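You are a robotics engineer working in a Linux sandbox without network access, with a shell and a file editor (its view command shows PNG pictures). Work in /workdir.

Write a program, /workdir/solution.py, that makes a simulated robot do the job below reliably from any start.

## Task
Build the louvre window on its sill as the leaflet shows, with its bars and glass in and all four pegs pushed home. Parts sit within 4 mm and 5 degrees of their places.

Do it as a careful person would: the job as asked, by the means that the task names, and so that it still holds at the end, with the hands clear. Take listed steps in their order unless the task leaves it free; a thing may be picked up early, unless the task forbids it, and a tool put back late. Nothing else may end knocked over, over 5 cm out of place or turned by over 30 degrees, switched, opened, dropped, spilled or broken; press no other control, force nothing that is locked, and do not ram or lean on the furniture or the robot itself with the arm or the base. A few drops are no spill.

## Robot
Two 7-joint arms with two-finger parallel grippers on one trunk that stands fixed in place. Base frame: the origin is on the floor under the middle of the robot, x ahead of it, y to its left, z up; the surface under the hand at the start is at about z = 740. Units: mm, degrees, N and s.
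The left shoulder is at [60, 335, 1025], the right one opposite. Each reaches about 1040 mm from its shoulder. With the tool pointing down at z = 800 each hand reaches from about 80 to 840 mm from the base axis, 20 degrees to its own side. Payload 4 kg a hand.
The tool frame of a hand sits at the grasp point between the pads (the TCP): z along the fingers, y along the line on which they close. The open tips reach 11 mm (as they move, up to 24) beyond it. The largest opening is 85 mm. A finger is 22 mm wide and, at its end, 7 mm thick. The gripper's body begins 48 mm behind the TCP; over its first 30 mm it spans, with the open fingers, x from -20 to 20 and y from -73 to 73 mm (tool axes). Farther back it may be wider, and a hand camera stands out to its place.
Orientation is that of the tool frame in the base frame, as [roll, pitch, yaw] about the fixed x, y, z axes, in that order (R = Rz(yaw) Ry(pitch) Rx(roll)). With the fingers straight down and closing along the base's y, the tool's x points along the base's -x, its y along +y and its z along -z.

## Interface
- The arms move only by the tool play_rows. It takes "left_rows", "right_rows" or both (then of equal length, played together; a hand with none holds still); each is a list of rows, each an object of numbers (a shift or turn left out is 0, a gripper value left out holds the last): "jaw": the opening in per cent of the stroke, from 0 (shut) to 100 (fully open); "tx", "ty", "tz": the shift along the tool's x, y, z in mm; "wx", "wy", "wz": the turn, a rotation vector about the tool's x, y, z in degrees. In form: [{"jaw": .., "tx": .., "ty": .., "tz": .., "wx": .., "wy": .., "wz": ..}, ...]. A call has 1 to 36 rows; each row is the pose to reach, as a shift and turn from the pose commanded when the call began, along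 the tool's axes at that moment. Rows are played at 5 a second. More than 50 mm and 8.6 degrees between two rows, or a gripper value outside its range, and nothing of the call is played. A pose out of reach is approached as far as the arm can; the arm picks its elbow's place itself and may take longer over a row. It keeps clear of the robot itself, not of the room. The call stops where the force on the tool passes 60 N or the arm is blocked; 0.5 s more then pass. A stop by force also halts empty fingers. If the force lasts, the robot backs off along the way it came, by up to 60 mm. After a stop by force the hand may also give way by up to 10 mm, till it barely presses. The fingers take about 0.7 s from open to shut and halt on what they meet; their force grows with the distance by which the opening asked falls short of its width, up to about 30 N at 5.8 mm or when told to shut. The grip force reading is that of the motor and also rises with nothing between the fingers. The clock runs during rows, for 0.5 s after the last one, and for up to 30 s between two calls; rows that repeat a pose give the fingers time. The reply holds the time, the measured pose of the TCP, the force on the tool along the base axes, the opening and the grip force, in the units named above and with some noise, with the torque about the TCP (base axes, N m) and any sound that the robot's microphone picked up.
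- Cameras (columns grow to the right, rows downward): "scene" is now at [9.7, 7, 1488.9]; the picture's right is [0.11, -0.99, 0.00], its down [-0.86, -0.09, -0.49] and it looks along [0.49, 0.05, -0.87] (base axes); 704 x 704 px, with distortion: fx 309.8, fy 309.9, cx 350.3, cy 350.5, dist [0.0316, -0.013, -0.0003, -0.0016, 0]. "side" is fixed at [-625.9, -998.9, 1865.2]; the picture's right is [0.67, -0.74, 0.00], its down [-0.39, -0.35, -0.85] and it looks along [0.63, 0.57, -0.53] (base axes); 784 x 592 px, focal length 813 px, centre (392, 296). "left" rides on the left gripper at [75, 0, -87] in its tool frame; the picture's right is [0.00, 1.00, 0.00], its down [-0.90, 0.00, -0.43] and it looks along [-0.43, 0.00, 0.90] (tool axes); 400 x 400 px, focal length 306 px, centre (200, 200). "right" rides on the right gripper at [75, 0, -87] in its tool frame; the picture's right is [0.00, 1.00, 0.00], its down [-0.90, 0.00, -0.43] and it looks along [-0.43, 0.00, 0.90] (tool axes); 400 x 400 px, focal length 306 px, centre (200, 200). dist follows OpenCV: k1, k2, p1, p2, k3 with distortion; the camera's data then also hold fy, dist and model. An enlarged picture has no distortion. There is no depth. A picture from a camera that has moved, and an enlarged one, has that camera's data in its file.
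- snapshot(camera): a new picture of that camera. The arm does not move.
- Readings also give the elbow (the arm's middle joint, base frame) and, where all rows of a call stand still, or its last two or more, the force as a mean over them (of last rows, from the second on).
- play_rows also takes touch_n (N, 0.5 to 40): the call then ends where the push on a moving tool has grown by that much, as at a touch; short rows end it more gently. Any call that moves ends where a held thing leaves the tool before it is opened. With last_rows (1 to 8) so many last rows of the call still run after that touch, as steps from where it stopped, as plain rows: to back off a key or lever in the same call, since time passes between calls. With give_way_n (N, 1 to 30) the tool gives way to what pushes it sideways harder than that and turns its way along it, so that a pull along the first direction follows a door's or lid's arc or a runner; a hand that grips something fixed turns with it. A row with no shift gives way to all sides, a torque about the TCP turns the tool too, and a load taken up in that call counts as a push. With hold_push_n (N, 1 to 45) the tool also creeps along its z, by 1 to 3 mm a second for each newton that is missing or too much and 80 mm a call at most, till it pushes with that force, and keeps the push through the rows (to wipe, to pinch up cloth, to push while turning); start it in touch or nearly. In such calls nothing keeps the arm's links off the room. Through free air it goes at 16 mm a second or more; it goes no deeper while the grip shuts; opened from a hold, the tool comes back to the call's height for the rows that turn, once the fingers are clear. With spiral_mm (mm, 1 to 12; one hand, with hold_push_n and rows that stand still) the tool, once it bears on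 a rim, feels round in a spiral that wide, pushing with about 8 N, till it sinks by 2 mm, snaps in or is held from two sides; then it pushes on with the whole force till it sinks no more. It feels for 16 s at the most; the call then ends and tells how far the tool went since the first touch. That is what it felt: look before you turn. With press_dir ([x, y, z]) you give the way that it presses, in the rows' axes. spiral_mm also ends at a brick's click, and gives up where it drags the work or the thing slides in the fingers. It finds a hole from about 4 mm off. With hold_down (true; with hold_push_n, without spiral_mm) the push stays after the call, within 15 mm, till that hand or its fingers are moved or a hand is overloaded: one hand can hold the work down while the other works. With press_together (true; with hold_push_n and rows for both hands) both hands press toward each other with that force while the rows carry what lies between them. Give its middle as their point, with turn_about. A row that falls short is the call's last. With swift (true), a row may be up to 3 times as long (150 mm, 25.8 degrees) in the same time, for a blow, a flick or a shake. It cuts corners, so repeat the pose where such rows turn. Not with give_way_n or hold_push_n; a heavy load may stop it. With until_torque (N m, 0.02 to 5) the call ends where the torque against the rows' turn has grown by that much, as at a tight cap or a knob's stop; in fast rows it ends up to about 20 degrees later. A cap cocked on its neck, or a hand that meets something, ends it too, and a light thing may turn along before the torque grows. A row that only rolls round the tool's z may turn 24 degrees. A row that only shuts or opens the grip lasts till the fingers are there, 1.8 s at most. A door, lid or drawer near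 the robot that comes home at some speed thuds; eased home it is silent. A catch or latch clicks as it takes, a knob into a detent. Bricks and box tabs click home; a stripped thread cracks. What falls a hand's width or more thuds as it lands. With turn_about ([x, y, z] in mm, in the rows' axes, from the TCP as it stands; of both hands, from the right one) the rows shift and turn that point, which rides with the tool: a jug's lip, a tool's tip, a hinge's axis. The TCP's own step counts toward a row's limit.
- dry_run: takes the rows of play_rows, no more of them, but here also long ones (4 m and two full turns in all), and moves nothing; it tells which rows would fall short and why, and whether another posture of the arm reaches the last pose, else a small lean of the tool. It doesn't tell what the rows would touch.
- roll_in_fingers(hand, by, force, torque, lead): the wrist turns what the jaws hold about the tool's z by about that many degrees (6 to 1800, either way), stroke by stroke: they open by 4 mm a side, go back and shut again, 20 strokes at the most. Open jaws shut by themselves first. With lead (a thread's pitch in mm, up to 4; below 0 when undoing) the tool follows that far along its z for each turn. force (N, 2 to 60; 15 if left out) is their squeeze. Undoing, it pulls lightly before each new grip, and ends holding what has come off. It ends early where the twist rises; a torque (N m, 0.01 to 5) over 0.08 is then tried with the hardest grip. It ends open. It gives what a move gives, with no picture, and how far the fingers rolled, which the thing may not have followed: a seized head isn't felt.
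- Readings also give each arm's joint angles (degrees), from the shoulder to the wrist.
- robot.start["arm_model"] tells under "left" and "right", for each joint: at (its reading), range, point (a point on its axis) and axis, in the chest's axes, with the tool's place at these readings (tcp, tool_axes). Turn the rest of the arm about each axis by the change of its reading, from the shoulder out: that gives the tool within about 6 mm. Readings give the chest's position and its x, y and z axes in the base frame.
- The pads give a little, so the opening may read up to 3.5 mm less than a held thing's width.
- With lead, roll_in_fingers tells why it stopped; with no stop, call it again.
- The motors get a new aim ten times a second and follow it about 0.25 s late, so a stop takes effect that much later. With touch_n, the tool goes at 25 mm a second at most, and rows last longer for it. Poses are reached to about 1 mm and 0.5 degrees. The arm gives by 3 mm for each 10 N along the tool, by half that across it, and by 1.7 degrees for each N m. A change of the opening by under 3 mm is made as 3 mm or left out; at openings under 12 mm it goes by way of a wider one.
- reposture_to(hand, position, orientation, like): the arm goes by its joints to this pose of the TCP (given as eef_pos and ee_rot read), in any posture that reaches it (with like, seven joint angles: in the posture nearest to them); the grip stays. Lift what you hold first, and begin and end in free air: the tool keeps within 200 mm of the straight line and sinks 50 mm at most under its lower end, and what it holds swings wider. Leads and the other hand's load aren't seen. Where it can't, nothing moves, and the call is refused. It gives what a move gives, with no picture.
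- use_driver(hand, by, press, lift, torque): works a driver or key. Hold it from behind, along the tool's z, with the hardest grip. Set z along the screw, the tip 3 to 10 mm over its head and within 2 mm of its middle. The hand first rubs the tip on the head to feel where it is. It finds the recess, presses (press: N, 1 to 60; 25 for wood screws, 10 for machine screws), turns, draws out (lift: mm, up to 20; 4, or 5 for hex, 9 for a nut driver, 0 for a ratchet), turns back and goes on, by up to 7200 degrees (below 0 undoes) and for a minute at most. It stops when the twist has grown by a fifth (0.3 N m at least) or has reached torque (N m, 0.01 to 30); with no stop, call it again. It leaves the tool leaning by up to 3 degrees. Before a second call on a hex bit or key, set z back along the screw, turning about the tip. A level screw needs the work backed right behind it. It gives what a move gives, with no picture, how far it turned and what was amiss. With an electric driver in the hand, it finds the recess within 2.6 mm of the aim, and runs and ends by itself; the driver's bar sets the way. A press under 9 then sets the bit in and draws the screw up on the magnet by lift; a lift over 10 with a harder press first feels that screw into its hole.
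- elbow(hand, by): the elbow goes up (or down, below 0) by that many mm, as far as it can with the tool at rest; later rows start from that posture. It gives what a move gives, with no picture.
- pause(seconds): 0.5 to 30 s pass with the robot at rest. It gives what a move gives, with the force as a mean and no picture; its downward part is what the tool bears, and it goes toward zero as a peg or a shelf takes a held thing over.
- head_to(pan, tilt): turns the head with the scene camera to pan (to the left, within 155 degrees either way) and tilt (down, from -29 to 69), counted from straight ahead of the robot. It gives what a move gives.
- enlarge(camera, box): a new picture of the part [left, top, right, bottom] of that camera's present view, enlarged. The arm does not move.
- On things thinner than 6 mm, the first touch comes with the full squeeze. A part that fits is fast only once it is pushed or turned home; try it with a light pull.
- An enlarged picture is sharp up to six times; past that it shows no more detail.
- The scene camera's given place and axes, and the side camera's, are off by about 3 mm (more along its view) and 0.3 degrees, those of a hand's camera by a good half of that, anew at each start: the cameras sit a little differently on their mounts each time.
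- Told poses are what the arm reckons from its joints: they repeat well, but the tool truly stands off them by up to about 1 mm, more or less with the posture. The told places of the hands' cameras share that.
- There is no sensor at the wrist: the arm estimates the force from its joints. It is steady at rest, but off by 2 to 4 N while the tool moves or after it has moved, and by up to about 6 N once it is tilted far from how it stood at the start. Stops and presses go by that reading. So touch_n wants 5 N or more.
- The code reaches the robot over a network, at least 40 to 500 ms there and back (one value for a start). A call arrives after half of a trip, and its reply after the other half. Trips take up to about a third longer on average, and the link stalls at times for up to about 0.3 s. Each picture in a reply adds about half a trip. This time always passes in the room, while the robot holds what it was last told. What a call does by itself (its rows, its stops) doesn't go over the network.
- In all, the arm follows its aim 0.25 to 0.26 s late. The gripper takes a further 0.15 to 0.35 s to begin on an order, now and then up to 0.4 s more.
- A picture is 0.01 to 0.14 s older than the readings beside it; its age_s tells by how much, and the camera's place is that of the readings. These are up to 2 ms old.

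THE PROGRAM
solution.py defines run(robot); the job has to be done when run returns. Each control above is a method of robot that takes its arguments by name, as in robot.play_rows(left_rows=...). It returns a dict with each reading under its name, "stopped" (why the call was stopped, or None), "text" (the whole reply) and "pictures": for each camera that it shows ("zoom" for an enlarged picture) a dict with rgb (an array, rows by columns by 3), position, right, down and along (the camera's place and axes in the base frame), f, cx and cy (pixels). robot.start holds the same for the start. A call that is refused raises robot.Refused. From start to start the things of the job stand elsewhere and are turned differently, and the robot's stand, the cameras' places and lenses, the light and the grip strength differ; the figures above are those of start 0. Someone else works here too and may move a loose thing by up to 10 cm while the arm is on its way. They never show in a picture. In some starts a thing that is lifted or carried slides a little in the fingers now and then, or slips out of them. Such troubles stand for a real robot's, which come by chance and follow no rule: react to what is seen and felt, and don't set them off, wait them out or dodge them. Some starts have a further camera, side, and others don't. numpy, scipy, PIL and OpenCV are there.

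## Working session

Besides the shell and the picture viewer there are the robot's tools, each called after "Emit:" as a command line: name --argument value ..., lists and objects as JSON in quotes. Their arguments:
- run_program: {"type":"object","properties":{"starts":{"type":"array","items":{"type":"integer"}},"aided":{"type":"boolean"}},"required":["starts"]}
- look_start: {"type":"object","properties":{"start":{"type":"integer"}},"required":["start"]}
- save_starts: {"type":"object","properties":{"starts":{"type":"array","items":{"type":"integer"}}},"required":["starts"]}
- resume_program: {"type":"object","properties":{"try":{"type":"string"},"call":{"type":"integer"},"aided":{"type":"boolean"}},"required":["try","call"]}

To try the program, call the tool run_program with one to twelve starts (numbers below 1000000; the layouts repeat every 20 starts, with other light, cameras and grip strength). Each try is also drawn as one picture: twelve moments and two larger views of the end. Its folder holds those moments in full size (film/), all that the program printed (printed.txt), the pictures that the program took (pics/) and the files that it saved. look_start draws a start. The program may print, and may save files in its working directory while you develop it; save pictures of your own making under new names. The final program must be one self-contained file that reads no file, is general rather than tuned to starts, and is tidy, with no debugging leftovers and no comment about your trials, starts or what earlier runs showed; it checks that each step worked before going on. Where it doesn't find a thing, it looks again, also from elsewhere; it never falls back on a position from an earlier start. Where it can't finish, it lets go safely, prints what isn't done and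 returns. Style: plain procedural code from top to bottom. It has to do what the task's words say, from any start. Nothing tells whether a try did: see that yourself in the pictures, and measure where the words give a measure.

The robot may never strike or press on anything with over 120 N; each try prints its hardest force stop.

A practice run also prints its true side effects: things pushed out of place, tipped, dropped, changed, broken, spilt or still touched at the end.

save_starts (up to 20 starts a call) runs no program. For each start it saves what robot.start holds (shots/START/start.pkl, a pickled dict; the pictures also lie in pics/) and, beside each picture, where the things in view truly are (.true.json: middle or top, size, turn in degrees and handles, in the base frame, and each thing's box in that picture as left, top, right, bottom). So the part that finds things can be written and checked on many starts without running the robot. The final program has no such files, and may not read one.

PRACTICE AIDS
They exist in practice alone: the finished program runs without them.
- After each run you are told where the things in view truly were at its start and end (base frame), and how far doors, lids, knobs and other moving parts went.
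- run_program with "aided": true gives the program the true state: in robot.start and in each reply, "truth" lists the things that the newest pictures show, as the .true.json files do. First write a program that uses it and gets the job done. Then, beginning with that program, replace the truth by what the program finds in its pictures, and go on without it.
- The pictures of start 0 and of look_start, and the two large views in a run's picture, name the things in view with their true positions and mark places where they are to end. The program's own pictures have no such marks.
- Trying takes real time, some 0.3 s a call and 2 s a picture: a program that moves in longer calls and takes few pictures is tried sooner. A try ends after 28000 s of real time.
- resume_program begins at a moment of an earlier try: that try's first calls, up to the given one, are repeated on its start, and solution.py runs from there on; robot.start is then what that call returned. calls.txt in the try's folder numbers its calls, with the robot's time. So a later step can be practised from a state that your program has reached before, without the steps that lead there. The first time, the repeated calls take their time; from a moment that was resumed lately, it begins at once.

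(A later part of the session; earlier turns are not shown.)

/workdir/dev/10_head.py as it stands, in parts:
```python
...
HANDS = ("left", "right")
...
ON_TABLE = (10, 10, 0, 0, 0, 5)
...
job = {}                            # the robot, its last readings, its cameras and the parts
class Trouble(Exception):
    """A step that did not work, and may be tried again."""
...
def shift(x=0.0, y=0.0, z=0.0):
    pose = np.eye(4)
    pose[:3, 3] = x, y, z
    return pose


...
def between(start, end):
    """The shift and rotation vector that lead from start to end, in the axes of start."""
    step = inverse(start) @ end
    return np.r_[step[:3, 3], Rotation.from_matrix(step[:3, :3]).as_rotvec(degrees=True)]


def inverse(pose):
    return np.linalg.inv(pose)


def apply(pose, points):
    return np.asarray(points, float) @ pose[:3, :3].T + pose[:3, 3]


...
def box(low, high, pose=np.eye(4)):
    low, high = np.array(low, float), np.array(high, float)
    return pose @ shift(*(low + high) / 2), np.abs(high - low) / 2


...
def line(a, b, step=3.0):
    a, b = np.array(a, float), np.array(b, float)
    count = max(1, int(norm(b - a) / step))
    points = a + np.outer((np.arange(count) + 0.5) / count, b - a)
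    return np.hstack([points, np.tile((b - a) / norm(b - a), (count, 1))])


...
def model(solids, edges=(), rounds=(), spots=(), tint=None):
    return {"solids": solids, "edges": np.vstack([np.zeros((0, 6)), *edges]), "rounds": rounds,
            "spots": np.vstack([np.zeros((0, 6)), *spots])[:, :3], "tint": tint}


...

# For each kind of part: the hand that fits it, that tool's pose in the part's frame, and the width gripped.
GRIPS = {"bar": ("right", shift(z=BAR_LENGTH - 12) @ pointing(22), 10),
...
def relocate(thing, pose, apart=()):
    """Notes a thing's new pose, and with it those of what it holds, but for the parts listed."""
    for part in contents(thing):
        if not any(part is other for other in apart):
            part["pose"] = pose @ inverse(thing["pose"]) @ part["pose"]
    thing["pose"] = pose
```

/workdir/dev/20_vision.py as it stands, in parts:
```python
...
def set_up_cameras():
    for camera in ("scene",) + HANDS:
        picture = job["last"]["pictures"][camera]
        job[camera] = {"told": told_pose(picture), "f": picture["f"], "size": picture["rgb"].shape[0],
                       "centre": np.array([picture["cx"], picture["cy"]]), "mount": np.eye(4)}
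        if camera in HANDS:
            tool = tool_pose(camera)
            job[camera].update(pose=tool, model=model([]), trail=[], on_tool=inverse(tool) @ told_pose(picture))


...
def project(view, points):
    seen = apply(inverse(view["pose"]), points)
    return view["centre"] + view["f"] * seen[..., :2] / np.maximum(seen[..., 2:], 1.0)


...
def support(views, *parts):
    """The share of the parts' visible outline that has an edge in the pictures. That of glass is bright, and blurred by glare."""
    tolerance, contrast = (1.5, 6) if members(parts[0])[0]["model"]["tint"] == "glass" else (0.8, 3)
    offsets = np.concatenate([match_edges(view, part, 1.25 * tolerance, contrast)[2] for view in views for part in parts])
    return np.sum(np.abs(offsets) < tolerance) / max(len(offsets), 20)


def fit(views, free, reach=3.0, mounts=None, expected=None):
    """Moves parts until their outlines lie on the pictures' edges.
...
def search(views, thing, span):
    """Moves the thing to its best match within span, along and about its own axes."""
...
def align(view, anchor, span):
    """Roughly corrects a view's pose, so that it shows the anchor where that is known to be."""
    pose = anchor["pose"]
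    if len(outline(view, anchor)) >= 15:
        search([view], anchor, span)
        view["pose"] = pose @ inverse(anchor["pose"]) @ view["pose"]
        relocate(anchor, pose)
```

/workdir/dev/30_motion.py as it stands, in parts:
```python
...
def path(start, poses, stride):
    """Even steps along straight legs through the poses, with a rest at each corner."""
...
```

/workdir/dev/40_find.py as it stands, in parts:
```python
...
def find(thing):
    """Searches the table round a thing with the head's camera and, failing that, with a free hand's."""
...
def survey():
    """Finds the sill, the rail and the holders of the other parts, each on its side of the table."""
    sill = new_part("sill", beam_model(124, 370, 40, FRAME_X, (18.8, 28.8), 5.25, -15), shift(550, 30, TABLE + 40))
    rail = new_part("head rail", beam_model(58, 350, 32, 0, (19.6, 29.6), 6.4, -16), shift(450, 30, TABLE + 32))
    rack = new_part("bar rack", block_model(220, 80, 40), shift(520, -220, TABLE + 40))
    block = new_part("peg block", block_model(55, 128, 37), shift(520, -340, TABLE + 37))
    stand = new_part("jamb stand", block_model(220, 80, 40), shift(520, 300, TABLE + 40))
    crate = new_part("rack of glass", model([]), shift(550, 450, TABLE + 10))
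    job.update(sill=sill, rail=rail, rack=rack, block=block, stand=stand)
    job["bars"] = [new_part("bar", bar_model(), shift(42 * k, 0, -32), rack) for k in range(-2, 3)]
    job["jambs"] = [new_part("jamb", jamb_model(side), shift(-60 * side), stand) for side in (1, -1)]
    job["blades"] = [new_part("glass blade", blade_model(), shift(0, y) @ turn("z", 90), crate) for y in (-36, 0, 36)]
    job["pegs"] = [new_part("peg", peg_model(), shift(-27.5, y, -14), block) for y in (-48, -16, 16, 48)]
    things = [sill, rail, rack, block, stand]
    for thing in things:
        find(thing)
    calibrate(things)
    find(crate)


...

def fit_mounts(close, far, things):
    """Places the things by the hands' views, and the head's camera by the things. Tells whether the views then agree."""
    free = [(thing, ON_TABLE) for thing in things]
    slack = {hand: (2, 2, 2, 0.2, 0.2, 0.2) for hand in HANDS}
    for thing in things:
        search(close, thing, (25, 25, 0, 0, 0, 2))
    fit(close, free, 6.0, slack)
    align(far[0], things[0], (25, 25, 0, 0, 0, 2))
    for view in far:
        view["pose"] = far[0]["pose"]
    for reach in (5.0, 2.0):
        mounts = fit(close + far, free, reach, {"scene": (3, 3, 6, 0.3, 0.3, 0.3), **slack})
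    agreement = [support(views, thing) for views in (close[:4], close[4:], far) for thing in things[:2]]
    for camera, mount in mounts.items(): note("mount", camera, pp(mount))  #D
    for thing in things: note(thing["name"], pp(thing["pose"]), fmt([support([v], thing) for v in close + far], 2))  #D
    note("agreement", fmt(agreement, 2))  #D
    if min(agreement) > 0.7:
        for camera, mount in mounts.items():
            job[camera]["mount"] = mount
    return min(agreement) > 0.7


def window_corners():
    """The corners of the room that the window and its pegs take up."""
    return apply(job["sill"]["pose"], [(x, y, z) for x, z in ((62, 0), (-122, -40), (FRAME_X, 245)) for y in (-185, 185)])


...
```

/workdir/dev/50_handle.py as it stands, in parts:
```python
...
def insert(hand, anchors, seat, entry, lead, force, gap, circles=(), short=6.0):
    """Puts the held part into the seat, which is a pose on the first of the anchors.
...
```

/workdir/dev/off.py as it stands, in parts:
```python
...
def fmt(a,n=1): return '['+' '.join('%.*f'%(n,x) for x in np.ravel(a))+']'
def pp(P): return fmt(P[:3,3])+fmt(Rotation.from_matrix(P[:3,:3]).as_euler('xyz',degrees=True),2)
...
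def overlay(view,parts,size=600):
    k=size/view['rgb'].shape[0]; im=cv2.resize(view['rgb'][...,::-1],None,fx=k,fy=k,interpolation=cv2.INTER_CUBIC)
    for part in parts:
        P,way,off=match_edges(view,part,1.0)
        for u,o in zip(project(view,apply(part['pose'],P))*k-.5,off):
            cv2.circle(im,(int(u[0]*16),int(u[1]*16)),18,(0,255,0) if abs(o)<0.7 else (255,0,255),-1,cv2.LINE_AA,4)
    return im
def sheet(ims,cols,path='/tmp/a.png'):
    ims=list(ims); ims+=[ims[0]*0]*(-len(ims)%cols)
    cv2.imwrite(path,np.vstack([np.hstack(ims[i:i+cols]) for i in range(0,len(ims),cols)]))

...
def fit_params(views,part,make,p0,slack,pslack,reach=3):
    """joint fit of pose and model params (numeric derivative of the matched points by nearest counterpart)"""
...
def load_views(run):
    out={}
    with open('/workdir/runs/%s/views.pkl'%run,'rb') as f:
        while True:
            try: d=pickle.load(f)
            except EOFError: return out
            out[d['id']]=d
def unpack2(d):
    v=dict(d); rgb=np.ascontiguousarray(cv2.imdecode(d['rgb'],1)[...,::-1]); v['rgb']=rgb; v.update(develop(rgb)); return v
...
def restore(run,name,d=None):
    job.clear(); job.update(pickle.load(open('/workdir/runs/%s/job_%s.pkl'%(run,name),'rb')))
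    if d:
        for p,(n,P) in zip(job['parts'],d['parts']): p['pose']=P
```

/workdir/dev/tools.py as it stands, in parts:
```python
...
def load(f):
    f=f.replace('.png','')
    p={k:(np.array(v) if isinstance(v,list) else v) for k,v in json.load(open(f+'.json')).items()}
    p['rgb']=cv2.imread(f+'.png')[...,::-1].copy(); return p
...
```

```bash
cd /workdir; cat > /tmp/v3.py <<'EOF'
exec(open('/workdir/dev/off.py').read())
run='045_start72'; V=load_views(run); restore(run,'bar1_0'); ims=[]
for i in sorted(V):
    if 13<i<30:
        v=unpack2(V[i]); v['pose']=v['told']@job[v['camera']]['mount']; ims.append(overlay(v,[job[k] for k in('sill','rail','rack','block','stand')],500)); print(i,v['camera'],v['f'],v['centre'],v['grain'])
sheet(ims,4)
EOF
python /tmp/v3.py
```

```text
14 right 306.5 [200. 200.] 0.009260078892111778
16 right 306.5 [200. 200.] 0.01179093960672617
18 right 306.5 [200. 200.] 0.012164498679339886
20 right 306.5 [200. 200.] 0.016980620101094246
22 left 306.5 [200. 200.] 0.010562504641711712
24 left 306.5 [200. 200.] 0.013615796342492104
26 left 306.5 [200. 200.] 0.013809196650981903
28 left 306.5 [200. 200.] 0.016461659222841263
```

View /tmp/a.png

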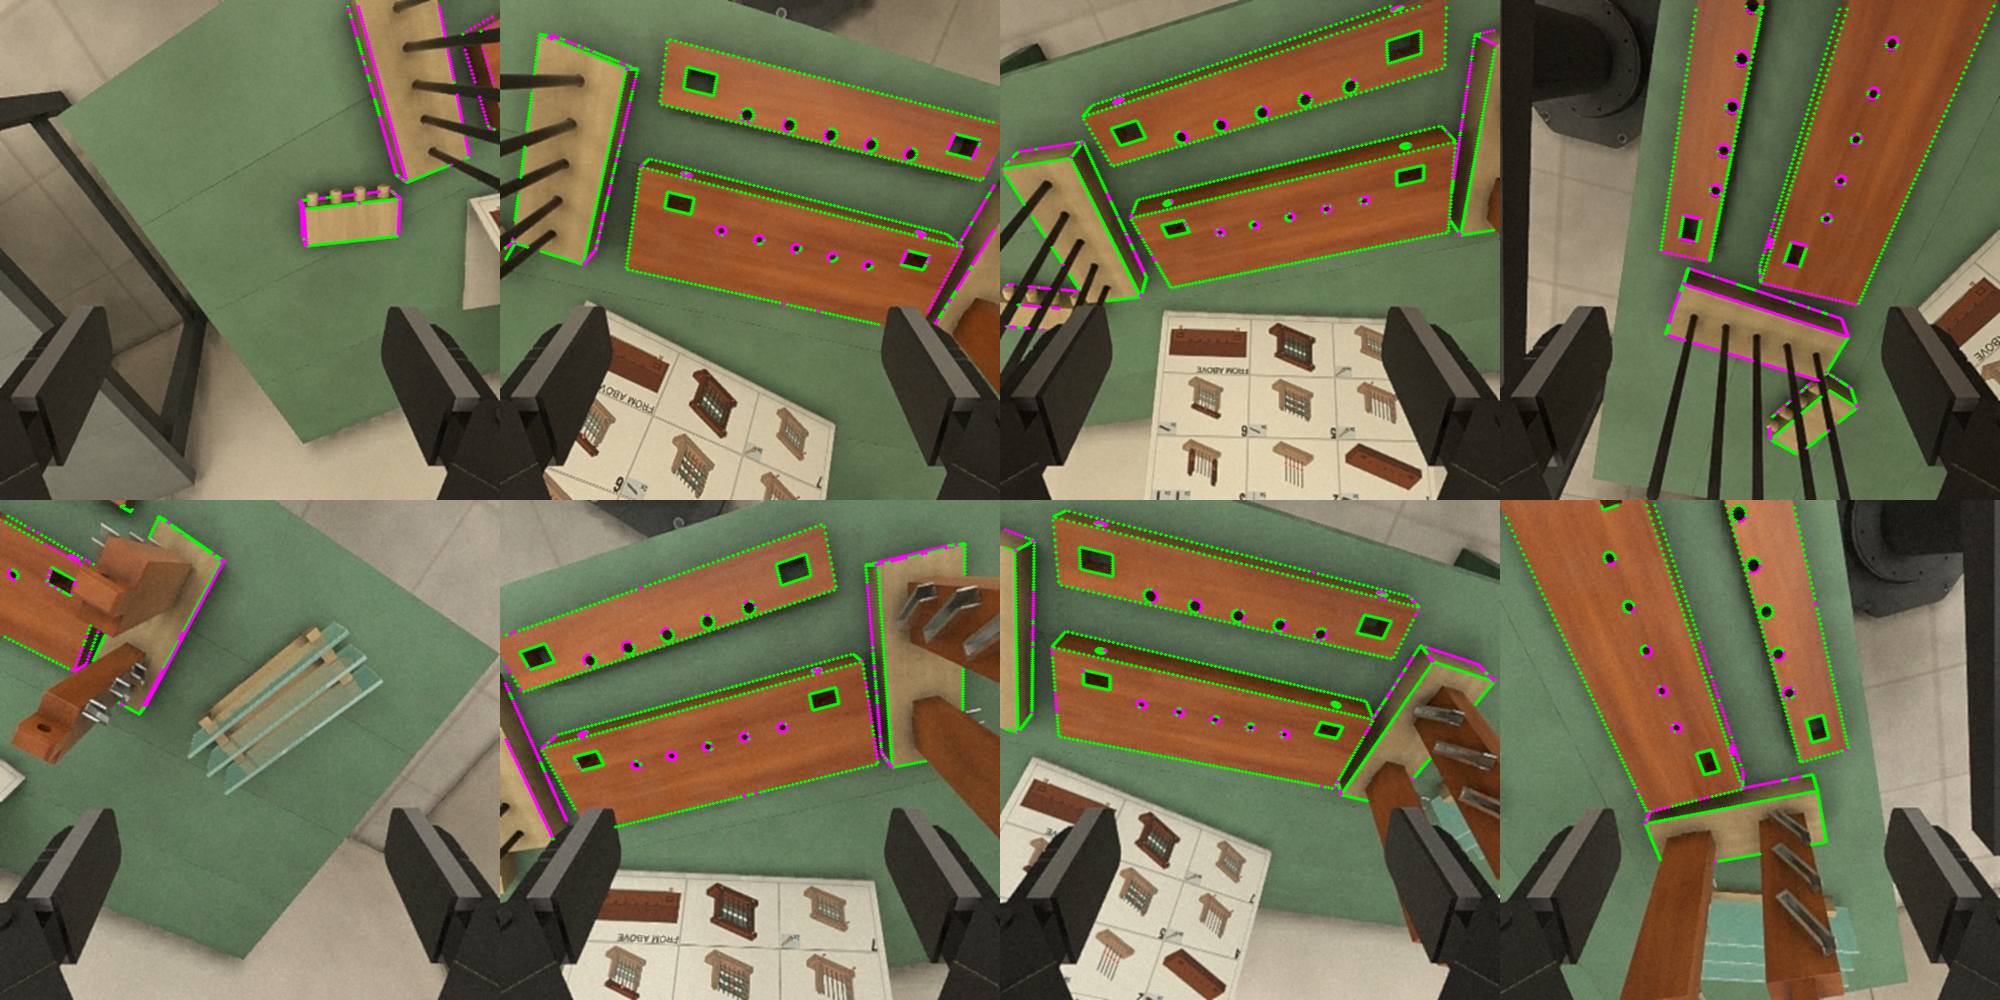

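```bash
cd /workdir; cat > dev/t26.py <<'EOF'
exec(open('/workdir/dev/off.py').read())
run='045_start72'; V=load_views(run); restore(run,'bar1_0')
things=[job[k] for k in('sill','rail','rack','block','stand')]
vs=[unpack2(V[i]) for i in sorted(V) if 13<i<33]; close,far=vs[:8],vs[8:]
P0=[t['pose'] for t in things]; M0={c:job[c]['mount'] for c in('scene',)+HANDS}
slack={h:(2,2,2,.2,.2,.2) for h in HANDS}
for start in ('found','truth'):
    for c in M0: job[c]['mount']=np.eye(4)
    for t,P in zip(things,P0): relocate(t,shift(0,-2.7*(start=='truth'))@P)
    for v in vs: v['pose']=v['told']@(M0[v['camera']] if start=='found' else np.eye(4))
    for reach in (6,6,6,3,2):
        m=fit(close,[(t,ON_TABLE) for t in things],reach,slack)
        print(start,reach,pp(things[0]['pose']),pp(m['left']),pp(m['right']),fmt([support([v],*things) for v in close],2))
# per view free camera
for v in close:
    p=v['pose']; job[v['camera']]['mount']=inverse(v['told'])@p
    fit([v],[(t,np.zeros(6)) for t in things],3,{v['camera']:(2,2,2,.3,.3,.3)})
    print(v['id'],fmt(between(p,v['pose']),2),'%.2f'%support([v],*things),fmt(apply(v['pose']@inverse(p),(460,50,780))-(460,50,780)))
EOF
python dev/t26.py; grep -h "^3[12] sill" runs/04[0135]*/log.txt
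```

```text
found 6 [541.9 50.9 780.0][0.00 -0.00 0.62] [0.9 0.5 -1.5][0.05 -0.19 -0.00] [1.8 2.5 2.0][0.23 0.14 -0.25] [0.64 0.77 0.82 0.66 0.62 0.74 0.85 0.79]
found 6 [541.9 50.9 780.0][0.00 -0.00 0.62] [1.0 0.5 -1.5][0.05 -0.20 -0.01] [1.8 2.5 2.0][0.23 0.13 -0.25] [0.65 0.77 0.82 0.67 0.63 0.74 0.85 0.79]
found 6 [541.9 50.9 780.0][0.00 -0.00 0.62] [1.0 0.5 -1.5][0.05 -0.20 -0.01] [1.8 2.5 2.0][0.23 0.14 -0.25] [0.65 0.77 0.82 0.67 0.63 0.74 0.85 0.78]
found 3 [542.0 51.0 780.0][0.00 -0.00 0.62] [0.7 0.5 -1.4][0.05 -0.17 -0.00] [1.8 2.6 2.0][0.23 0.15 -0.25] [0.61 0.77 0.82 0.64 0.62 0.74 0.85 0.79]
found 2 [542.0 51.0 780.0][0.00 -0.00 0.62] [0.6 0.5 -1.4][0.05 -0.15 0.01] [1.6 2.5 2.0][0.23 0.17 -0.25] [0.58 0.76 0.82 0.63 0.61 0.74 0.85 0.81]
truth 6 [541.9 50.9 780.0][0.00 -0.00 0.62] [0.9 0.5 -1.5][0.05 -0.19 -0.01] [1.7 2.5 2.0][0.23 0.15 -0.25] [0.63 0.77 0.82 0.65 0.62 0.74 0.85 0.78]
truth 6 [541.9 50.9 780.0][0.00 -0.00 0.63] [1.0 0.5 -1.5][0.05 -0.20 -0.01] [1.8 2.5 2.0][0.23 0.14 -0.25] [0.63 0.77 0.82 0.67 0.64 0.74 0.85 0.79]
truth 6 [541.9 50.9 780.0][0.00 -0.00 0.62] [1.0 0.5 -1.5][0.05 -0.20 -0.01] [1.8 2.5 2.0][0.23 0.14 -0.25] [0.63 0.77 0.82 0.67 0.62 0.73 0.85 0.79]
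truth 3 [542.0 51.0 780.0][0.00 -0.00 0.62] [0.8 0.5 -1.4][0.04 -0.18 -0.00] [1.7 2.5 2.0][0.23 0.15 -0.25] [0.62 0.76 0.82 0.65 0.62 0.74 0.85 0.79]
truth 2 [542.0 51.0 780.0][0.00 -0.00 0.62] [0.6 0.5 -1.4][0.05 -0.15 0.00] [1.7 2.6 2.0][0.23 0.16 -0.25] [0.59 0.76 0.82 0.63 0.62 0.74 0.85 0.81]
14 [1.67 -0.77 1.58 -0.06 -0.00 -0.05] 0.79 [0.9 1.1 -2.1]
16 [-1.08 -0.70 0.64 -0.05 0.05 0.00] 0.82 [0.1 -0.7 -0.7]
18 [0.36 -0.28 -0.18 -0.05 -0.04 -0.02] 0.83 [-0.0 -0.0 0.1]
20 [0.03 -2.54 -0.09 -0.17 0.02 0.07] 0.84 [0.0 1.1 -0.8]
22 [0.01 0.38 -0.17 -0.02 -0.06 0.05] 0.63 [0.1 -0.1 0.4]
24 [0.39 0.25 -0.61 0.00 -0.10 0.00] 0.81 [-0.2 -0.3 0.8]
26 [0.08 0.23 -0.02 0.03 0.01 0.00] 0.85 [-0.0 0.1 0.1]
28 [-0.17 0.59 0.56 0.07 0.04 0.05] 0.84 [-0.1 0.3 -0.4]
32 sill [602.0 59.8 780.0][0.00 -0.00 -2.04] [0.50 0.80 0.89 0.86 0.80 0.84 0.90 0.79 1.00 1.00 1.00]
32 sill [601.9 67.3 780.0][0.00 0.00 2.76] [0.45 0.87 0.70 0.83 0.38 0.80 0.88 0.85 1.00 0.00 1.00]
32 sill [545.0 67.2 780.0][0.00 0.00 -1.06] [0.75 0.80 0.93 0.83 0.71 0.79 0.85 0.69 0.99 1.00 1.00]
32 sill [577.4 60.7 780.0][0.00 -0.00 -6.64] [0.92 0.85 0.89 0.86 0.88 0.92 0.88 0.86 1.00 0.00 1.00]
32 sill [554.0 40.3 780.0][-0.00 -0.00 4.96] [0.63 0.86 0.89 0.76 0.79 0.84 0.88 0.80 0.99 1.00 1.00]
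32 sill [590.9 39.0 780.0][-0.00 -0.00 2.74] [0.85 0.89 0.88 0.85 0.74 0.87 0.87 0.83 1.00 1.00 1.00]
31 sill [568.5 55.1 780.0][-0.00 -0.00 7.81] [0.83 0.90 0.90 0.82 0.75 0.84 0.89 0.84 1.00 1.00 1.00]
32 sill [527.4 60.0 780.0][0.00 -0.00 -0.62] [0.95 0.84 0.89 0.84 0.75 0.77 0.88 0.79 1.00 1.00 1.00]
32 sill [591.9 39.2 780.0][-0.00 0.00 -2.53] [0.68 0.87 0.89 0.77 0.91 0.87 0.89 0.69 1.00 1.00 1.00]
32 sill [583.9 47.7 780.0][-0.00 0.00 -1.07] [0.88 0.91 0.89 0.90 0.72 0.80 0.84 0.79 1.00 1.00 1.00]
32 sill [573.5 56.0 780.0][0.00 -0.00 9.61] [0.05 0.87 0.87 0.73 0.75 0.82 0.88 0.87 1.00 1.00 1.00]
32 sill [564.1 62.6 780.0][-0.00 -0.00 1.31] [0.74 0.85 0.89 0.84 0.80 0.81 0.91 0.85 1.00 1.00 0.99]
32 sill [552.8 40.9 780.0][-0.00 0.00 5.12] [0.81 0.84 0.91 0.84 0.77 0.75 0.89 0.74 1.00 1.00 1.00]
32 sill [558.4 58.9 780.0][-0.00 0.00 -8.33] [0.90 0.79 0.88 0.73 0.76 0.79 0.88 0.77 0.99 0.45 1.00]
32 sill [597.2 46.4 780.0][-0.00 0.00 -5.36] [0.88 0.86 0.87 0.92 0.87 0.90 0.79 0.85 1.00 1.00 1.00]
32 sill [542.0 51.1 780.0][0.00 -0.00 0.64] [0.19 0.77 0.91 0.66 0.63 0.79 0.90 0.84 1.00 1.00 1.00]
```

```bash
cd /workdir; cat > /tmp/v4.py <<'EOF'
exec(open('/workdir/dev/off.py').read())
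def fm(p):
    y0,y1,x0,x1,tip=p
    e=[]
    for s in(-1,1):
        e+=[line((x1,s*y0,-20),(x1,s*y0,6),1),line((x1,s*y1,-10),(x1,s*y1,6),1),line((x0,s*y0,-20),(x0,s*y0,6),1),line((-7,s*y0,tip),(7,s*y0,tip),1)]
    return model([box((0,0,0),(.1,.1,.1))],e)
ims=[]
for run,i in(('045_start72',18),('045_start22',26)):
    V=load_views(run); restore(run,'bar1_0'); v=unpack2(V[i]); h=v['camera']; v['pose']=v['told']@job[h]['mount']
    im=cv2.resize(v['rgb'][...,::-1],None,fx=4,fy=4,interpolation=cv2.INTER_CUBIC); im=(255*(im/255.)**.6).astype(np.uint8)
    for u in project(v,apply(V[i]['tool'][h],fm((42.5,49.5,-11,11,11))['edges'][:,:3]))*4: cv2.circle(im,(int(u[0]),int(u[1])),2,(0,0,255),-1)
    ims.append(im[900:])
sheet(ims,1)
EOF
python /tmp/v4.py
```

```text
(no output)
```

View /tmp/a.png

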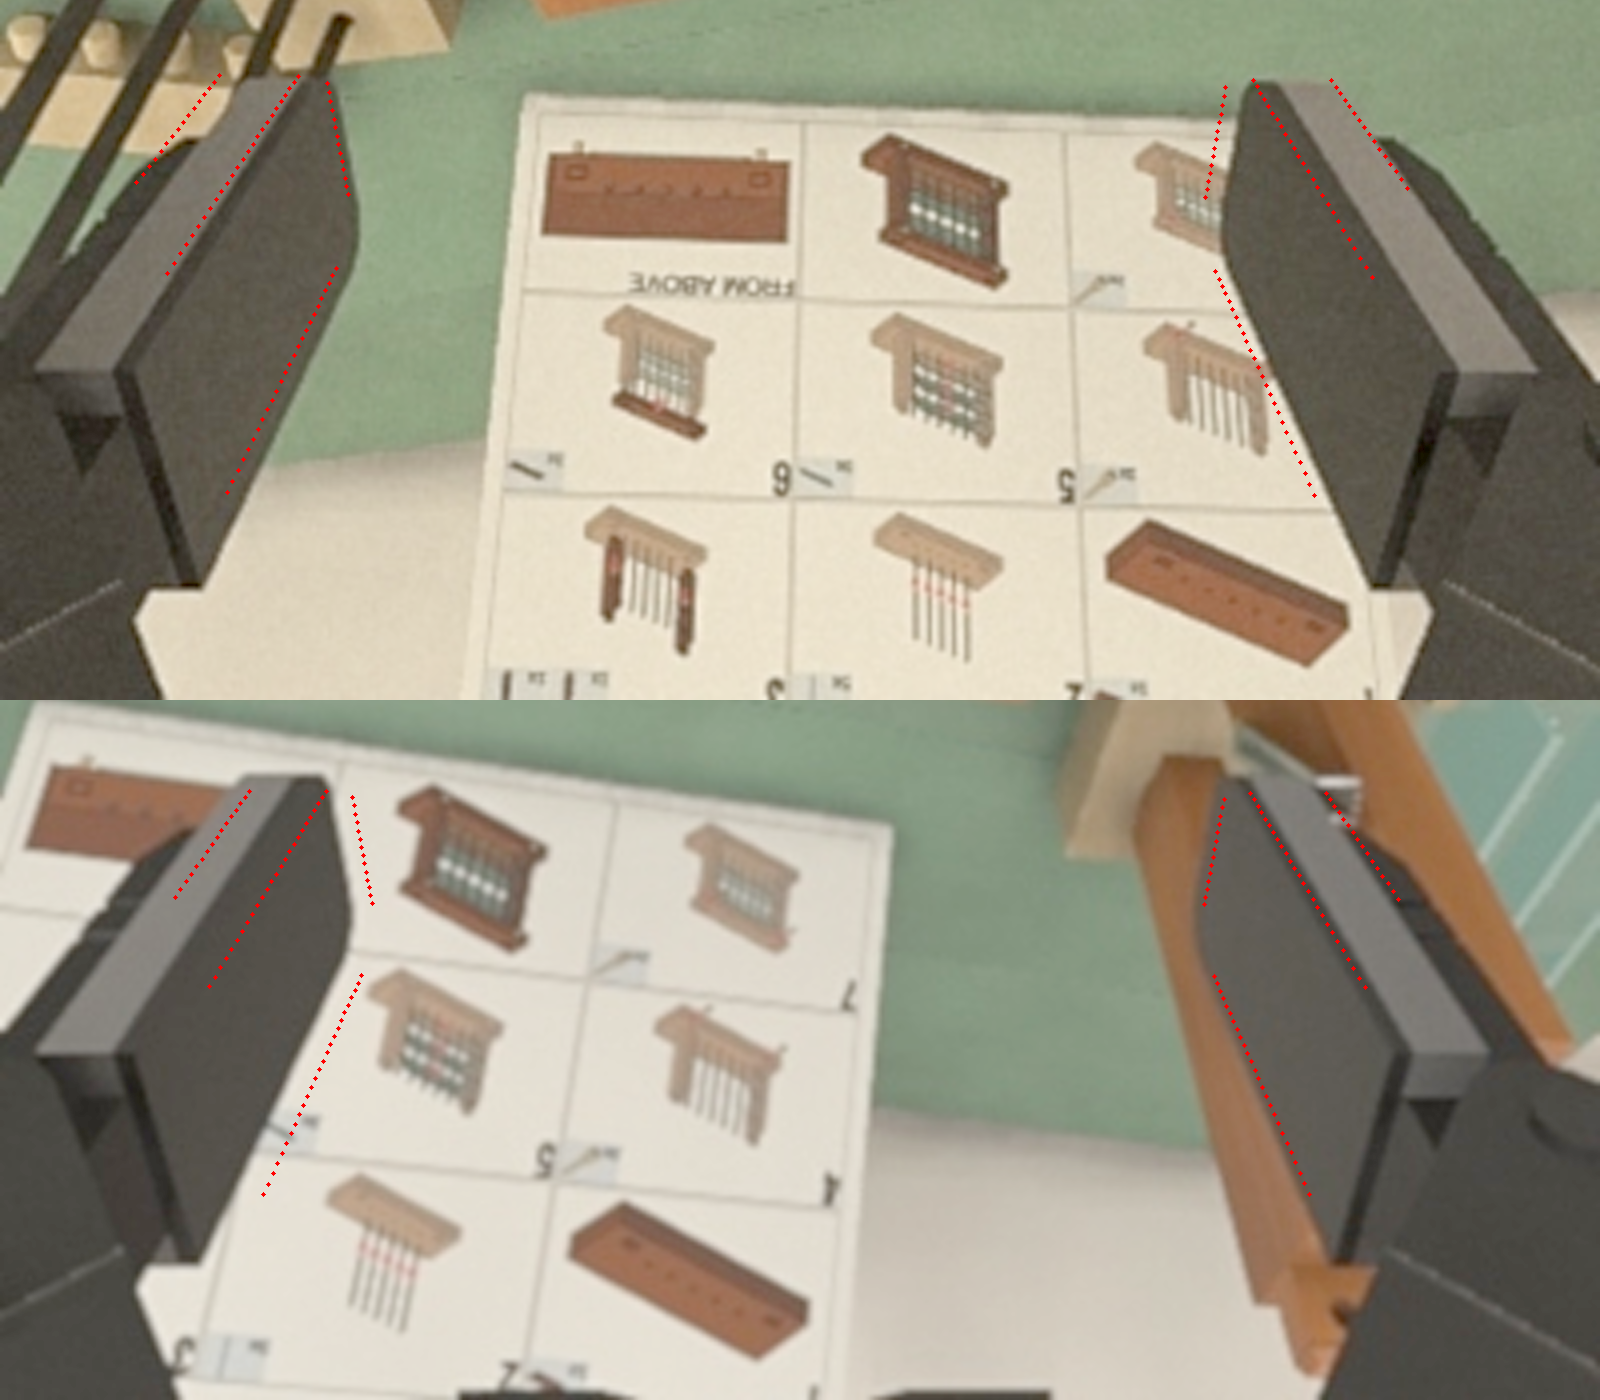

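```bash
cd /workdir; cat > dev/t27.py <<'EOF'
exec(open('/workdir/dev/off.py').read())
def fm(p):
    y0,y1,tip,zb,zf=p
    e=[]
    for s in(-1,1):
        e+=[line((11,s*y0,-24),(11,s*y0,6),2),line((11,s*y1,-24),(11,s*y1,6),2),line((-11,s*42.5,-24),(-11,s*42.5,6),2),line((-7,s*42.5,tip),(7,s*42.5,tip),2),
            line((11,s*45,zb),(11,s*49,zb),1),line((11,s*45,zf),(11,s*49,zf),1),line((-11,s*43,zb),(-11,s*46,zb),1)]
    return model([box((0,0,500),(.1,.1,500.1))],e)
D=[]
for run in sorted(glob.glob('/workdir/runs/04[0135]_*')):
    run=run.split('/')[-1]; V=load_views(run)
    for h in HANDS:
        ids=[i for i in sorted(V) if V[i]['camera']==h][:3]
        D.append((run,h,[unpack2(V[i]) for i in ids],[V[i]['tool'][h] for i in ids]))
restore(run,'bar1_0'); job['parts']=[]
for h in HANDS: job[h]['mount']=np.eye(4)
for run,h,vs,ts in D:
    for v,t in zip(vs,ts): v['told']=inverse(t)@v['told']; v['pose']=v['told']; v['arms']=[]
p=np.array([43.8,50,11,-26.5,7.5])
for it in range(5):
    part={'model':fm(p),'pose':np.eye(4),'holder':None}; M=[]
    for run,h,vs,ts in D:
        if it==0:
            align(vs[0],part,(6,6,6,0,0,0))
            for v in vs: v['pose']=vs[0]['pose']
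        M.append(np.r_[between(np.eye(4),fit(vs,[(part,np.zeros(6))],1.5,{h:(2,2,2,.2,.2,.2)})[h]),support(vs,part)])
    M=np.array(M); print(fmt(M.mean(0),2),fmt(M.std(0),2),M[:,-1].min())
    p=fit_params([v for d in D for v in d[2]],part,fm,p,np.zeros(6),np.ones(5)*3,1); print(fmt(p,2))
for d,m in zip(D,M): print(d[0],d[1],fmt(m,2))
sheet([overlay(d[2][1],[part],1000)[550:] for d in D[:6]],2)
EOF
python dev/t27.py
```

```text
[0.38 -0.02 0.54 0.00 -0.00 -0.02 0.86] [1.17 0.93 1.83 0.02 0.03 0.05 0.03] 0.7804232804232805
[43.88 48.95 10.95 -26.47 7.29]
[0.39 -0.00 0.58 -0.00 -0.00 -0.02 0.99] [1.17 0.93 1.85 0.02 0.04 0.05 0.03] 0.8809523809523809
[43.89 48.95 10.92 -26.47 7.26]
[0.39 -0.00 0.56 -0.00 -0.00 -0.02 0.99] [1.17 0.93 1.85 0.02 0.04 0.05 0.03] 0.8835978835978836
[43.90 48.96 10.90 -26.48 7.25]
[0.39 -0.01 0.54 -0.00 -0.00 -0.02 0.99] [1.17 0.93 1.85 0.02 0.04 0.05 0.03] 0.8835978835978836
[43.90 48.97 10.89 -26.49 7.25]
[0.39 -0.01 0.53 -0.00 -0.00 -0.02 0.99] [1.17 0.93 1.85 0.02 0.04 0.05 0.03] 0.8756613756613757
[43.91 48.97 10.87 -26.50 7.25]
040_start61 left [-2.84 0.36 -1.37 -0.01 -0.08 0.00 1.00]
040_start61 right [2.22 -0.90 -0.39 0.01 -0.01 -0.11 0.99]
040_start77 left [0.50 0.04 -3.01 -0.00 -0.03 -0.09 1.00]
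040_start77 right [0.76 -1.26 2.52 0.03 0.07 0.09 0.99]
040_start78 left [-0.40 1.07 0.04 -0.03 0.01 0.07 0.99]
040_start78 right [1.14 -1.20 2.38 0.03 0.04 -0.01 0.99]
040_start79 left [0.93 -0.48 -1.27 -0.02 -0.01 -0.07 1.00]
040_start79 right [-0.49 0.77 3.26 -0.00 -0.02 -0.02 0.88]
041_start62 left [-1.28 0.85 -1.29 -0.02 -0.08 -0.09 1.00]
041_start62 right [0.51 -1.55 -2.25 0.02 -0.02 -0.08 0.99]
041_start63 left [-0.05 0.42 0.70 -0.01 0.00 0.02 0.99]
041_start63 right [1.21 -0.49 1.21 0.01 0.01 -0.04 1.00]
041_start64 left [-0.28 0.79 1.48 -0.02 0.01 0.04 0.99]
041_start64 right [0.62 0.89 1.75 -0.00 0.01 -0.01 0.99]
041_start65 left [0.38 -0.58 -0.50 0.00 -0.02 -0.04 0.99]
041_start65 right [1.35 -0.66 -0.31 0.00 -0.02 -0.12 0.99]
043_start66 left [-0.30 0.57 -0.62 -0.02 -0.01 0.00 1.00]
043_start66 right [2.14 -1.22 2.17 0.02 -0.01 -0.11 0.99]
043_start67 left [0.52 -0.88 -1.49 0.01 0.05 0.07 0.99]
043_start67 right [2.17 1.08 -1.14 -0.04 0.05 -0.02 1.00]
043_start68 left [-1.29 -0.76 3.78 0.02 -0.06 0.00 0.99]
043_start68 right [0.58 0.43 1.02 -0.01 -0.02 -0.07 0.99]
043_start69 left [0.37 -1.71 -3.45 -0.00 -0.02 -0.08 0.99]
043_start69 right [-0.92 1.02 0.67 -0.02 -0.00 -0.00 1.00]
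045_start22 left [2.82 0.90 -0.48 -0.02 0.09 0.02 1.00]
045_start22 right [-0.48 0.44 1.72 -0.01 0.02 0.04 0.99]
045_start55 left [1.70 -0.44 1.45 0.00 0.04 0.00 0.88]
045_start55 right [0.47 -0.92 2.70 0.03 -0.01 -0.05 0.99]
045_start71 left [0.60 2.29 2.61 -0.03 0.01 0.00 0.99]
045_start71 right [-0.58 0.25 2.07 -0.00 -0.03 -0.02 0.99]
045_start72 left [-0.84 -0.02 -0.12 -0.01 -0.03 0.01 0.98]
045_start72 right [1.14 0.70 2.99 -0.00 0.01 -0.05 1.00]
```

```bash
cd /workdir; ls shots | tr '\n' ' '; cat > /tmp/e.py <<'EOF'
import sys; sys.path.insert(0,'/workdir'); from sub import *
sub('10_head.py','''# For each kind of part: the hand''','''def fingers_model():
    """The edges of the wide open finger tips that the hand's camera sees, in the tool's frame."""
    lines = [((x, y, -24), (x, y, 6)) for x, y in ((-11, 42.5), (11, 43.9), (11, 49))]
    lines += [((x, y, z), (x, y + 4, z)) for x, y, z in ((-11, 42.5, -26.5), (11, 45, -26.5), (11, 45, 7.3))]
    lines.append(((-7, 42.5, 11), (7, 42.5, 11)))
    return model([box((-20, -73, -78), (20, 73, -48))], [line(*np.multiply(ends, (1, side, 1)), 1.0) for ends in lines for side in (-1, 1)])


# For each kind of part: the hand''')
between('40_find.py','def fit_mounts','def window_corners','''def fit_to_fingers(views, reach):
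    """Shifts a hand's camera on its mount until it shows the open fingers where they are."""
    hand = views[0]["camera"]
    fingers, told = {"model": fingers_model(), "pose": np.eye(4)}, job[hand]["on_tool"]
    own = [{**view, "told": told, "pose": told @ inverse(view["told"]) @ view["pose"], "arms": []} for view in views]
    job[hand]["mount"] = fit(own, [(fingers, np.zeros(6))], reach, {hand: (3, 3, 3, 0, 0, 0)})[hand]
    for view in views:
        view["pose"] = view["told"] @ job[hand]["mount"]


def fit_mounts(close, far, things):
    """Places the things by the hands' views, and the head's camera by the things. Tells whether the views then agree."""
    free = [(thing, ON_TABLE) for thing in things]
    for thing in things:
        search(close, thing, (25, 25, 0, 0, 0, 2))
    for reach in (5.0, 3.0, 2.0):
        for views in (close[:4], close[4:]):
            fit_to_fingers(views, reach)
        for hand, mount in fit(close, free, reach, {hand: (0, 0, 0, 0.3, 0.3, 0.3) for hand in HANDS}).items():
            job[hand]["mount"] = mount
    align(far[0], things[0], (25, 25, 0, 0, 0, 2))
    for view in far:
        view["pose"] = far[0]["pose"]
    for reach in (5.0, 2.0):
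        mounts = fit(close + far, free, reach, {"scene": (3, 3, 6, 0.3, 0.3, 0.3)})
    agreement = [support(views, thing) for views in (close[:4], close[4:], far) for thing in things[:2]]
    job["scene"]["mount"] = mounts["scene"]
    for camera in ("scene",) + HANDS: note("mount", camera, pp(job[camera]["mount"]))  #D
    for thing in things: note(thing["name"], pp(thing["pose"]), fmt([support([v], thing) for v in close + far], 2))  #D
    note("agreement", fmt(agreement, 2))  #D
    return min(agreement) > 0.6


''')
sub('40_find.py','''        for thing in things:
            find(thing)
    raise Trouble("the cameras''','''        for camera in ("scene",) + HANDS:
            job[camera]["mount"] = np.eye(4)
        for thing in things:
            find(thing)
    raise Trouble("the cameras''')
EOF
python /tmp/e.py; cat > dev/t28.py <<'EOF'
exec(open('/workdir/dev/off.py').read())
import json
LOG=[]
def note(*a): LOG.append(' '.join(map(str,a)))
for run in sorted(glob.glob('/workdir/runs/04[0135]_*'))[int(sys.argv[1])::2]:
    run=run.split('/')[-1]; V=load_views(run); restore(run,'bar1_0'); n=int(run[9:])%20
    T=json.load(open(glob.glob('/workdir/shots/%d/pics/*scene.true.json'%n)[0])); T=T if isinstance(T,list) else T['things']
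    t=[x for x in T if x['name']=='window sill'][0]; true=np.array(t['centre'][:2])
    things=[job[k] for k in('sill','rail','rack','block','stand')]; old=things[0]['pose'][:2,3]-true
    ids=[i for i in sorted(V) if V[i]['camera']!='scene'][:8]; ids+=[i for i in sorted(V) if i>ids[-1]][:3]
    restore(run,'bar1_0',V[ids[0]]); things=[job[k] for k in('sill','rail','rack','block','stand')]
    for c in('scene',)+HANDS: job[c]['mount']=np.eye(4)
    vs=[unpack2(V[i]) for i in ids]; fit_mounts(vs[:8],vs[8:],things)
    f=[]
    for v in(vs[1],vs[5]): f.append(support([{**v,'arms':[]}],{'model':fingers_model(),'pose':V[v['id']]['tool'][v['camera']]}))
    print(run,fmt(old),fmt(things[0]['pose'][:2,3]-true),LOG[-1],fmt(f,2),pp(job['left']['mount']),pp(job['right']['mount']),flush=True)
EOF
(python dev/t28.py 0 > /tmp/o1 2>&1 &) ; python dev/t28.py 1 > /tmp/o2 2>&1; sleep 5; cat /tmp/o1 /tmp/o2
```

```text
0 1 10 11 12 13 14 15 16 17 18 19 2 3 4 5 6 7 8 9 040_start61 [0.0 -0.2] [0.0 -0.1] agreement [0.85 0.85 0.82 0.91 1.00 1.00] [1.00 1.00] [-3.0 0.4 -1.6][0.11 -0.10 -0.04] [1.7 -1.1 -0.3][0.00 -0.06 -0.17]
040_start78 [0.0 0.2] [-0.1 0.1] agreement [0.85 0.91 0.75 0.80 0.99 1.00] [1.00 0.97] [-0.4 1.3 0.2][-0.02 -0.08 0.01] [1.4 -1.6 2.6][-0.08 0.10 -0.06]
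041_start62 [1.0 -0.7] [1.0 -0.6] agreement [0.81 0.84 0.83 0.92 0.99 1.00] [0.98 1.00] [-1.0 0.5 -1.4][-0.19 -0.20 -0.12] [0.2 -1.3 -2.3][0.27 0.07 -0.37]
041_start64 [1.5 0.1] [1.4 0.0] agreement [0.86 0.94 0.82 0.91 1.00 1.00] [1.00 1.00] [-0.6 0.3 1.1][-0.04 0.11 0.01] [1.0 0.8 1.5][0.02 -0.04 -0.07]
043_start66 [-0.1 0.2] [-0.1 0.1] agreement [0.83 0.83 0.83 0.85 1.00 1.00] [0.99 1.00] [0.0 0.6 -1.0][-0.02 -0.17 -0.06] [2.4 -1.3 2.2][-0.02 -0.13 -0.14]
043_start68 [-0.5 -0.0] [-0.6 0.1] agreement [0.76 0.83 0.82 0.92 1.00 0.99] [0.99 0.99] [-1.1 -1.2 3.9][-0.08 -0.18 -0.05] [0.7 0.0 1.4][-0.12 -0.02 -0.17]
045_start22 [-0.2 -0.1] [-0.3 0.5] agreement [0.85 0.95 0.52 0.21 1.00 1.00] [1.00 0.65] [1.2 1.7 3.8][0.29 0.29 0.03] [-0.2 0.3 2.1][-0.08 -0.09 0.15]
045_start71 [-0.8 0.4] [-0.8 0.5] agreement [0.87 0.93 0.82 0.78 1.00 1.00] [1.00 1.00] [0.5 2.4 2.8][-0.01 0.09 -0.06] [-0.7 0.1 2.1][-0.09 0.02 0.04]
040_start77 [-0.1 0.3] [-0.1 0.0] agreement [0.81 0.82 0.79 0.86 1.00 1.00] [1.00 1.00] [0.1 0.7 -3.0][0.35 -0.02 0.01] [0.8 -1.2 2.4][0.12 0.17 0.27]
040_start79 [0.4 -0.3] [0.3 -0.3] agreement [0.85 0.93 0.87 0.95 1.00 1.00] [0.98 1.00] [1.2 -0.1 -1.2][0.12 -0.11 -0.05] [-0.3 0.7 3.3][0.09 -0.09 0.06]
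041_start63 [-0.1 1.0] [-0.1 1.0] agreement [0.86 0.88 0.84 0.84 1.00 1.00] [1.00 1.00] [0.1 0.9 0.8][0.18 -0.04 -0.02] [1.3 -0.4 1.4][0.11 0.04 -0.03]
041_start65 [0.4 0.0] [0.2 0.0] agreement [0.85 0.93 0.77 0.86 1.00 1.00] [1.00 0.99] [0.5 -0.6 -0.6][0.04 -0.24 -0.01] [0.9 -0.6 -0.3][-0.02 0.03 -0.25]
043_start67 [-0.1 -1.3] [-0.0 -1.4] agreement [0.88 0.88 0.78 0.77 1.00 0.99] [1.00 0.97] [0.2 -0.6 -1.6][0.13 0.08 0.06] [2.5 0.7 -0.8][-0.10 0.01 -0.00]
043_start69 [0.1 -0.4] [0.1 -0.5] agreement [0.86 0.92 0.84 0.84 1.00 1.00] [1.00 0.99] [0.4 -1.5 -3.2][-0.01 -0.04 -0.18] [-1.2 0.9 0.6][0.10 0.23 -0.04]
045_start55 [-0.6 -1.1] [-0.6 -1.2] agreement [0.78 0.87 0.79 0.86 0.99 1.00] [0.98 0.98] [2.2 -0.3 1.3][0.12 -0.23 0.25] [0.1 -0.9 2.4][0.09 0.09 -0.08]
045_start72 [1.0 3.1] [1.0 3.3] agreement [0.76 0.82 0.77 0.87 1.00 0.99] [1.00 0.97] [-0.9 0.1 -0.2][0.01 0.03 0.04] [0.4 0.5 3.3][-0.00 0.33 -0.21]
```

```bash
cd /workdir; cat > /tmp/e.py <<'EOF'
import sys; sys.path.insert(0,'/workdir'); from sub import *
between('40_find.py','def fit_to_fingers','def fit_mounts','''def fit_to_fingers(views):
    """Shifts a hand's camera on its mount until it shows the open fingers where they are."""
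    hand, found = views[0]["camera"], []
    fingers, told = {"model": fingers_model(), "pose": np.eye(4)}, job[hand]["on_tool"]
    for x, z in itertools.product((0, -2.5, 2.5), repeat=2):
        own = [{**view, "told": told, "pose": told @ job[hand]["mount"] @ shift(x, 0, z), "arms": []} for view in views]
        mount = fit(own, [(fingers, np.zeros(6))], 2.5, {hand: (3, 3, 3, 0, 0, 0)})[hand]
        found.append((support(own, fingers), mount))
        if found[-1][0] > 0.96:
            break
    job[hand]["mount"] = max(found, key=lambda result: result[0])[1]
    for view in views:
        view["pose"] = view["told"] @ job[hand]["mount"]


''')
sub('40_find.py','fit_to_fingers(views, reach)','fit_to_fingers(views)')
EOF
python /tmp/e.py; (python dev/t28.py 0 > /tmp/o1 2>&1 &) ; python dev/t28.py 1 > /tmp/o2 2>&1; sleep 5; cat /tmp/o1 /tmp/o2 | cut -c1-100
```

```text
040_start61 [0.0 -0.2] [0.0 -0.1] agreement [0.85 0.85 0.83 0.91 1.00 1.00] [1.00 1.00] [-3.0 0.4 -1
040_start78 [0.0 0.2] [-0.1 0.1] agreement [0.85 0.91 0.75 0.80 0.99 1.00] [1.00 0.97] [-0.4 1.3 0.2
041_start62 [1.0 -0.7] [1.0 -0.6] agreement [0.80 0.84 0.83 0.92 0.99 1.00] [0.98 1.00] [-1.0 0.5 -1
041_start64 [1.5 0.1] [1.4 0.0] agreement [0.86 0.93 0.82 0.91 1.00 1.00] [1.00 1.00] [-0.6 0.3 1.1]
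043_start66 [-0.1 0.2] [-0.1 0.1] agreement [0.83 0.83 0.84 0.85 1.00 1.00] [0.99 1.00] [0.0 0.6 -1.
043_start68 [-0.5 -0.0] [-0.6 0.1] agreement [0.76 0.84 0.82 0.92 1.00 0.99] [1.00 0.99] [-1.1 -1.2 
045_start22 [-0.2 -0.1] [-0.4 -0.1] agreement [0.85 0.92 0.75 0.76 1.00 1.00] [1.00 0.99] [2.8 1.0 -
045_start71 [-0.8 0.4] [-0.8 0.5] agreement [0.86 0.93 0.82 0.78 1.00 1.00] [1.00 1.00] [0.5 2.4 2.8
040_start77 [-0.1 0.3] [-0.1 0.0] agreement [0.81 0.82 0.79 0.86 1.00 1.00] [1.00 1.00] [0.1 0.6 -3.
040_start79 [0.4 -0.3] [0.3 -0.3] agreement [0.86 0.93 0.87 0.95 1.00 1.00] [0.98 1.00] [1.2 -0.1 -1
041_start63 [-0.1 1.0] [-0.1 1.0] agreement [0.86 0.88 0.84 0.84 1.00 1.00] [1.00 1.00] [0.1 0.9 0.8
041_start65 [0.4 0.0] [0.2 0.0] agreement [0.85 0.93 0.78 0.86 1.00 1.00] [1.00 0.99] [0.5 -0.6 -0.6
043_start67 [-0.1 -1.3] [-0.0 -1.4] agreement [0.87 0.88 0.78 0.77 1.00 0.99] [1.00 0.98] [0.2 -0.6 
043_start69 [0.1 -0.4] [0.1 -0.5] agreement [0.86 0.92 0.84 0.84 1.00 1.00] [1.00 0.99] [0.4 -1.5 -3
045_start55 [-0.6 -1.1] [-0.6 -1.2] agreement [0.78 0.87 0.79 0.86 0.99 1.00] [0.98 0.98] [2.2 -0.3 
045_start72 [1.0 3.1] [1.0 3.3] agreement [0.76 0.83 0.77 0.88 1.00 0.99] [1.00 0.97] [-0.9 0.1 -0.2
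```

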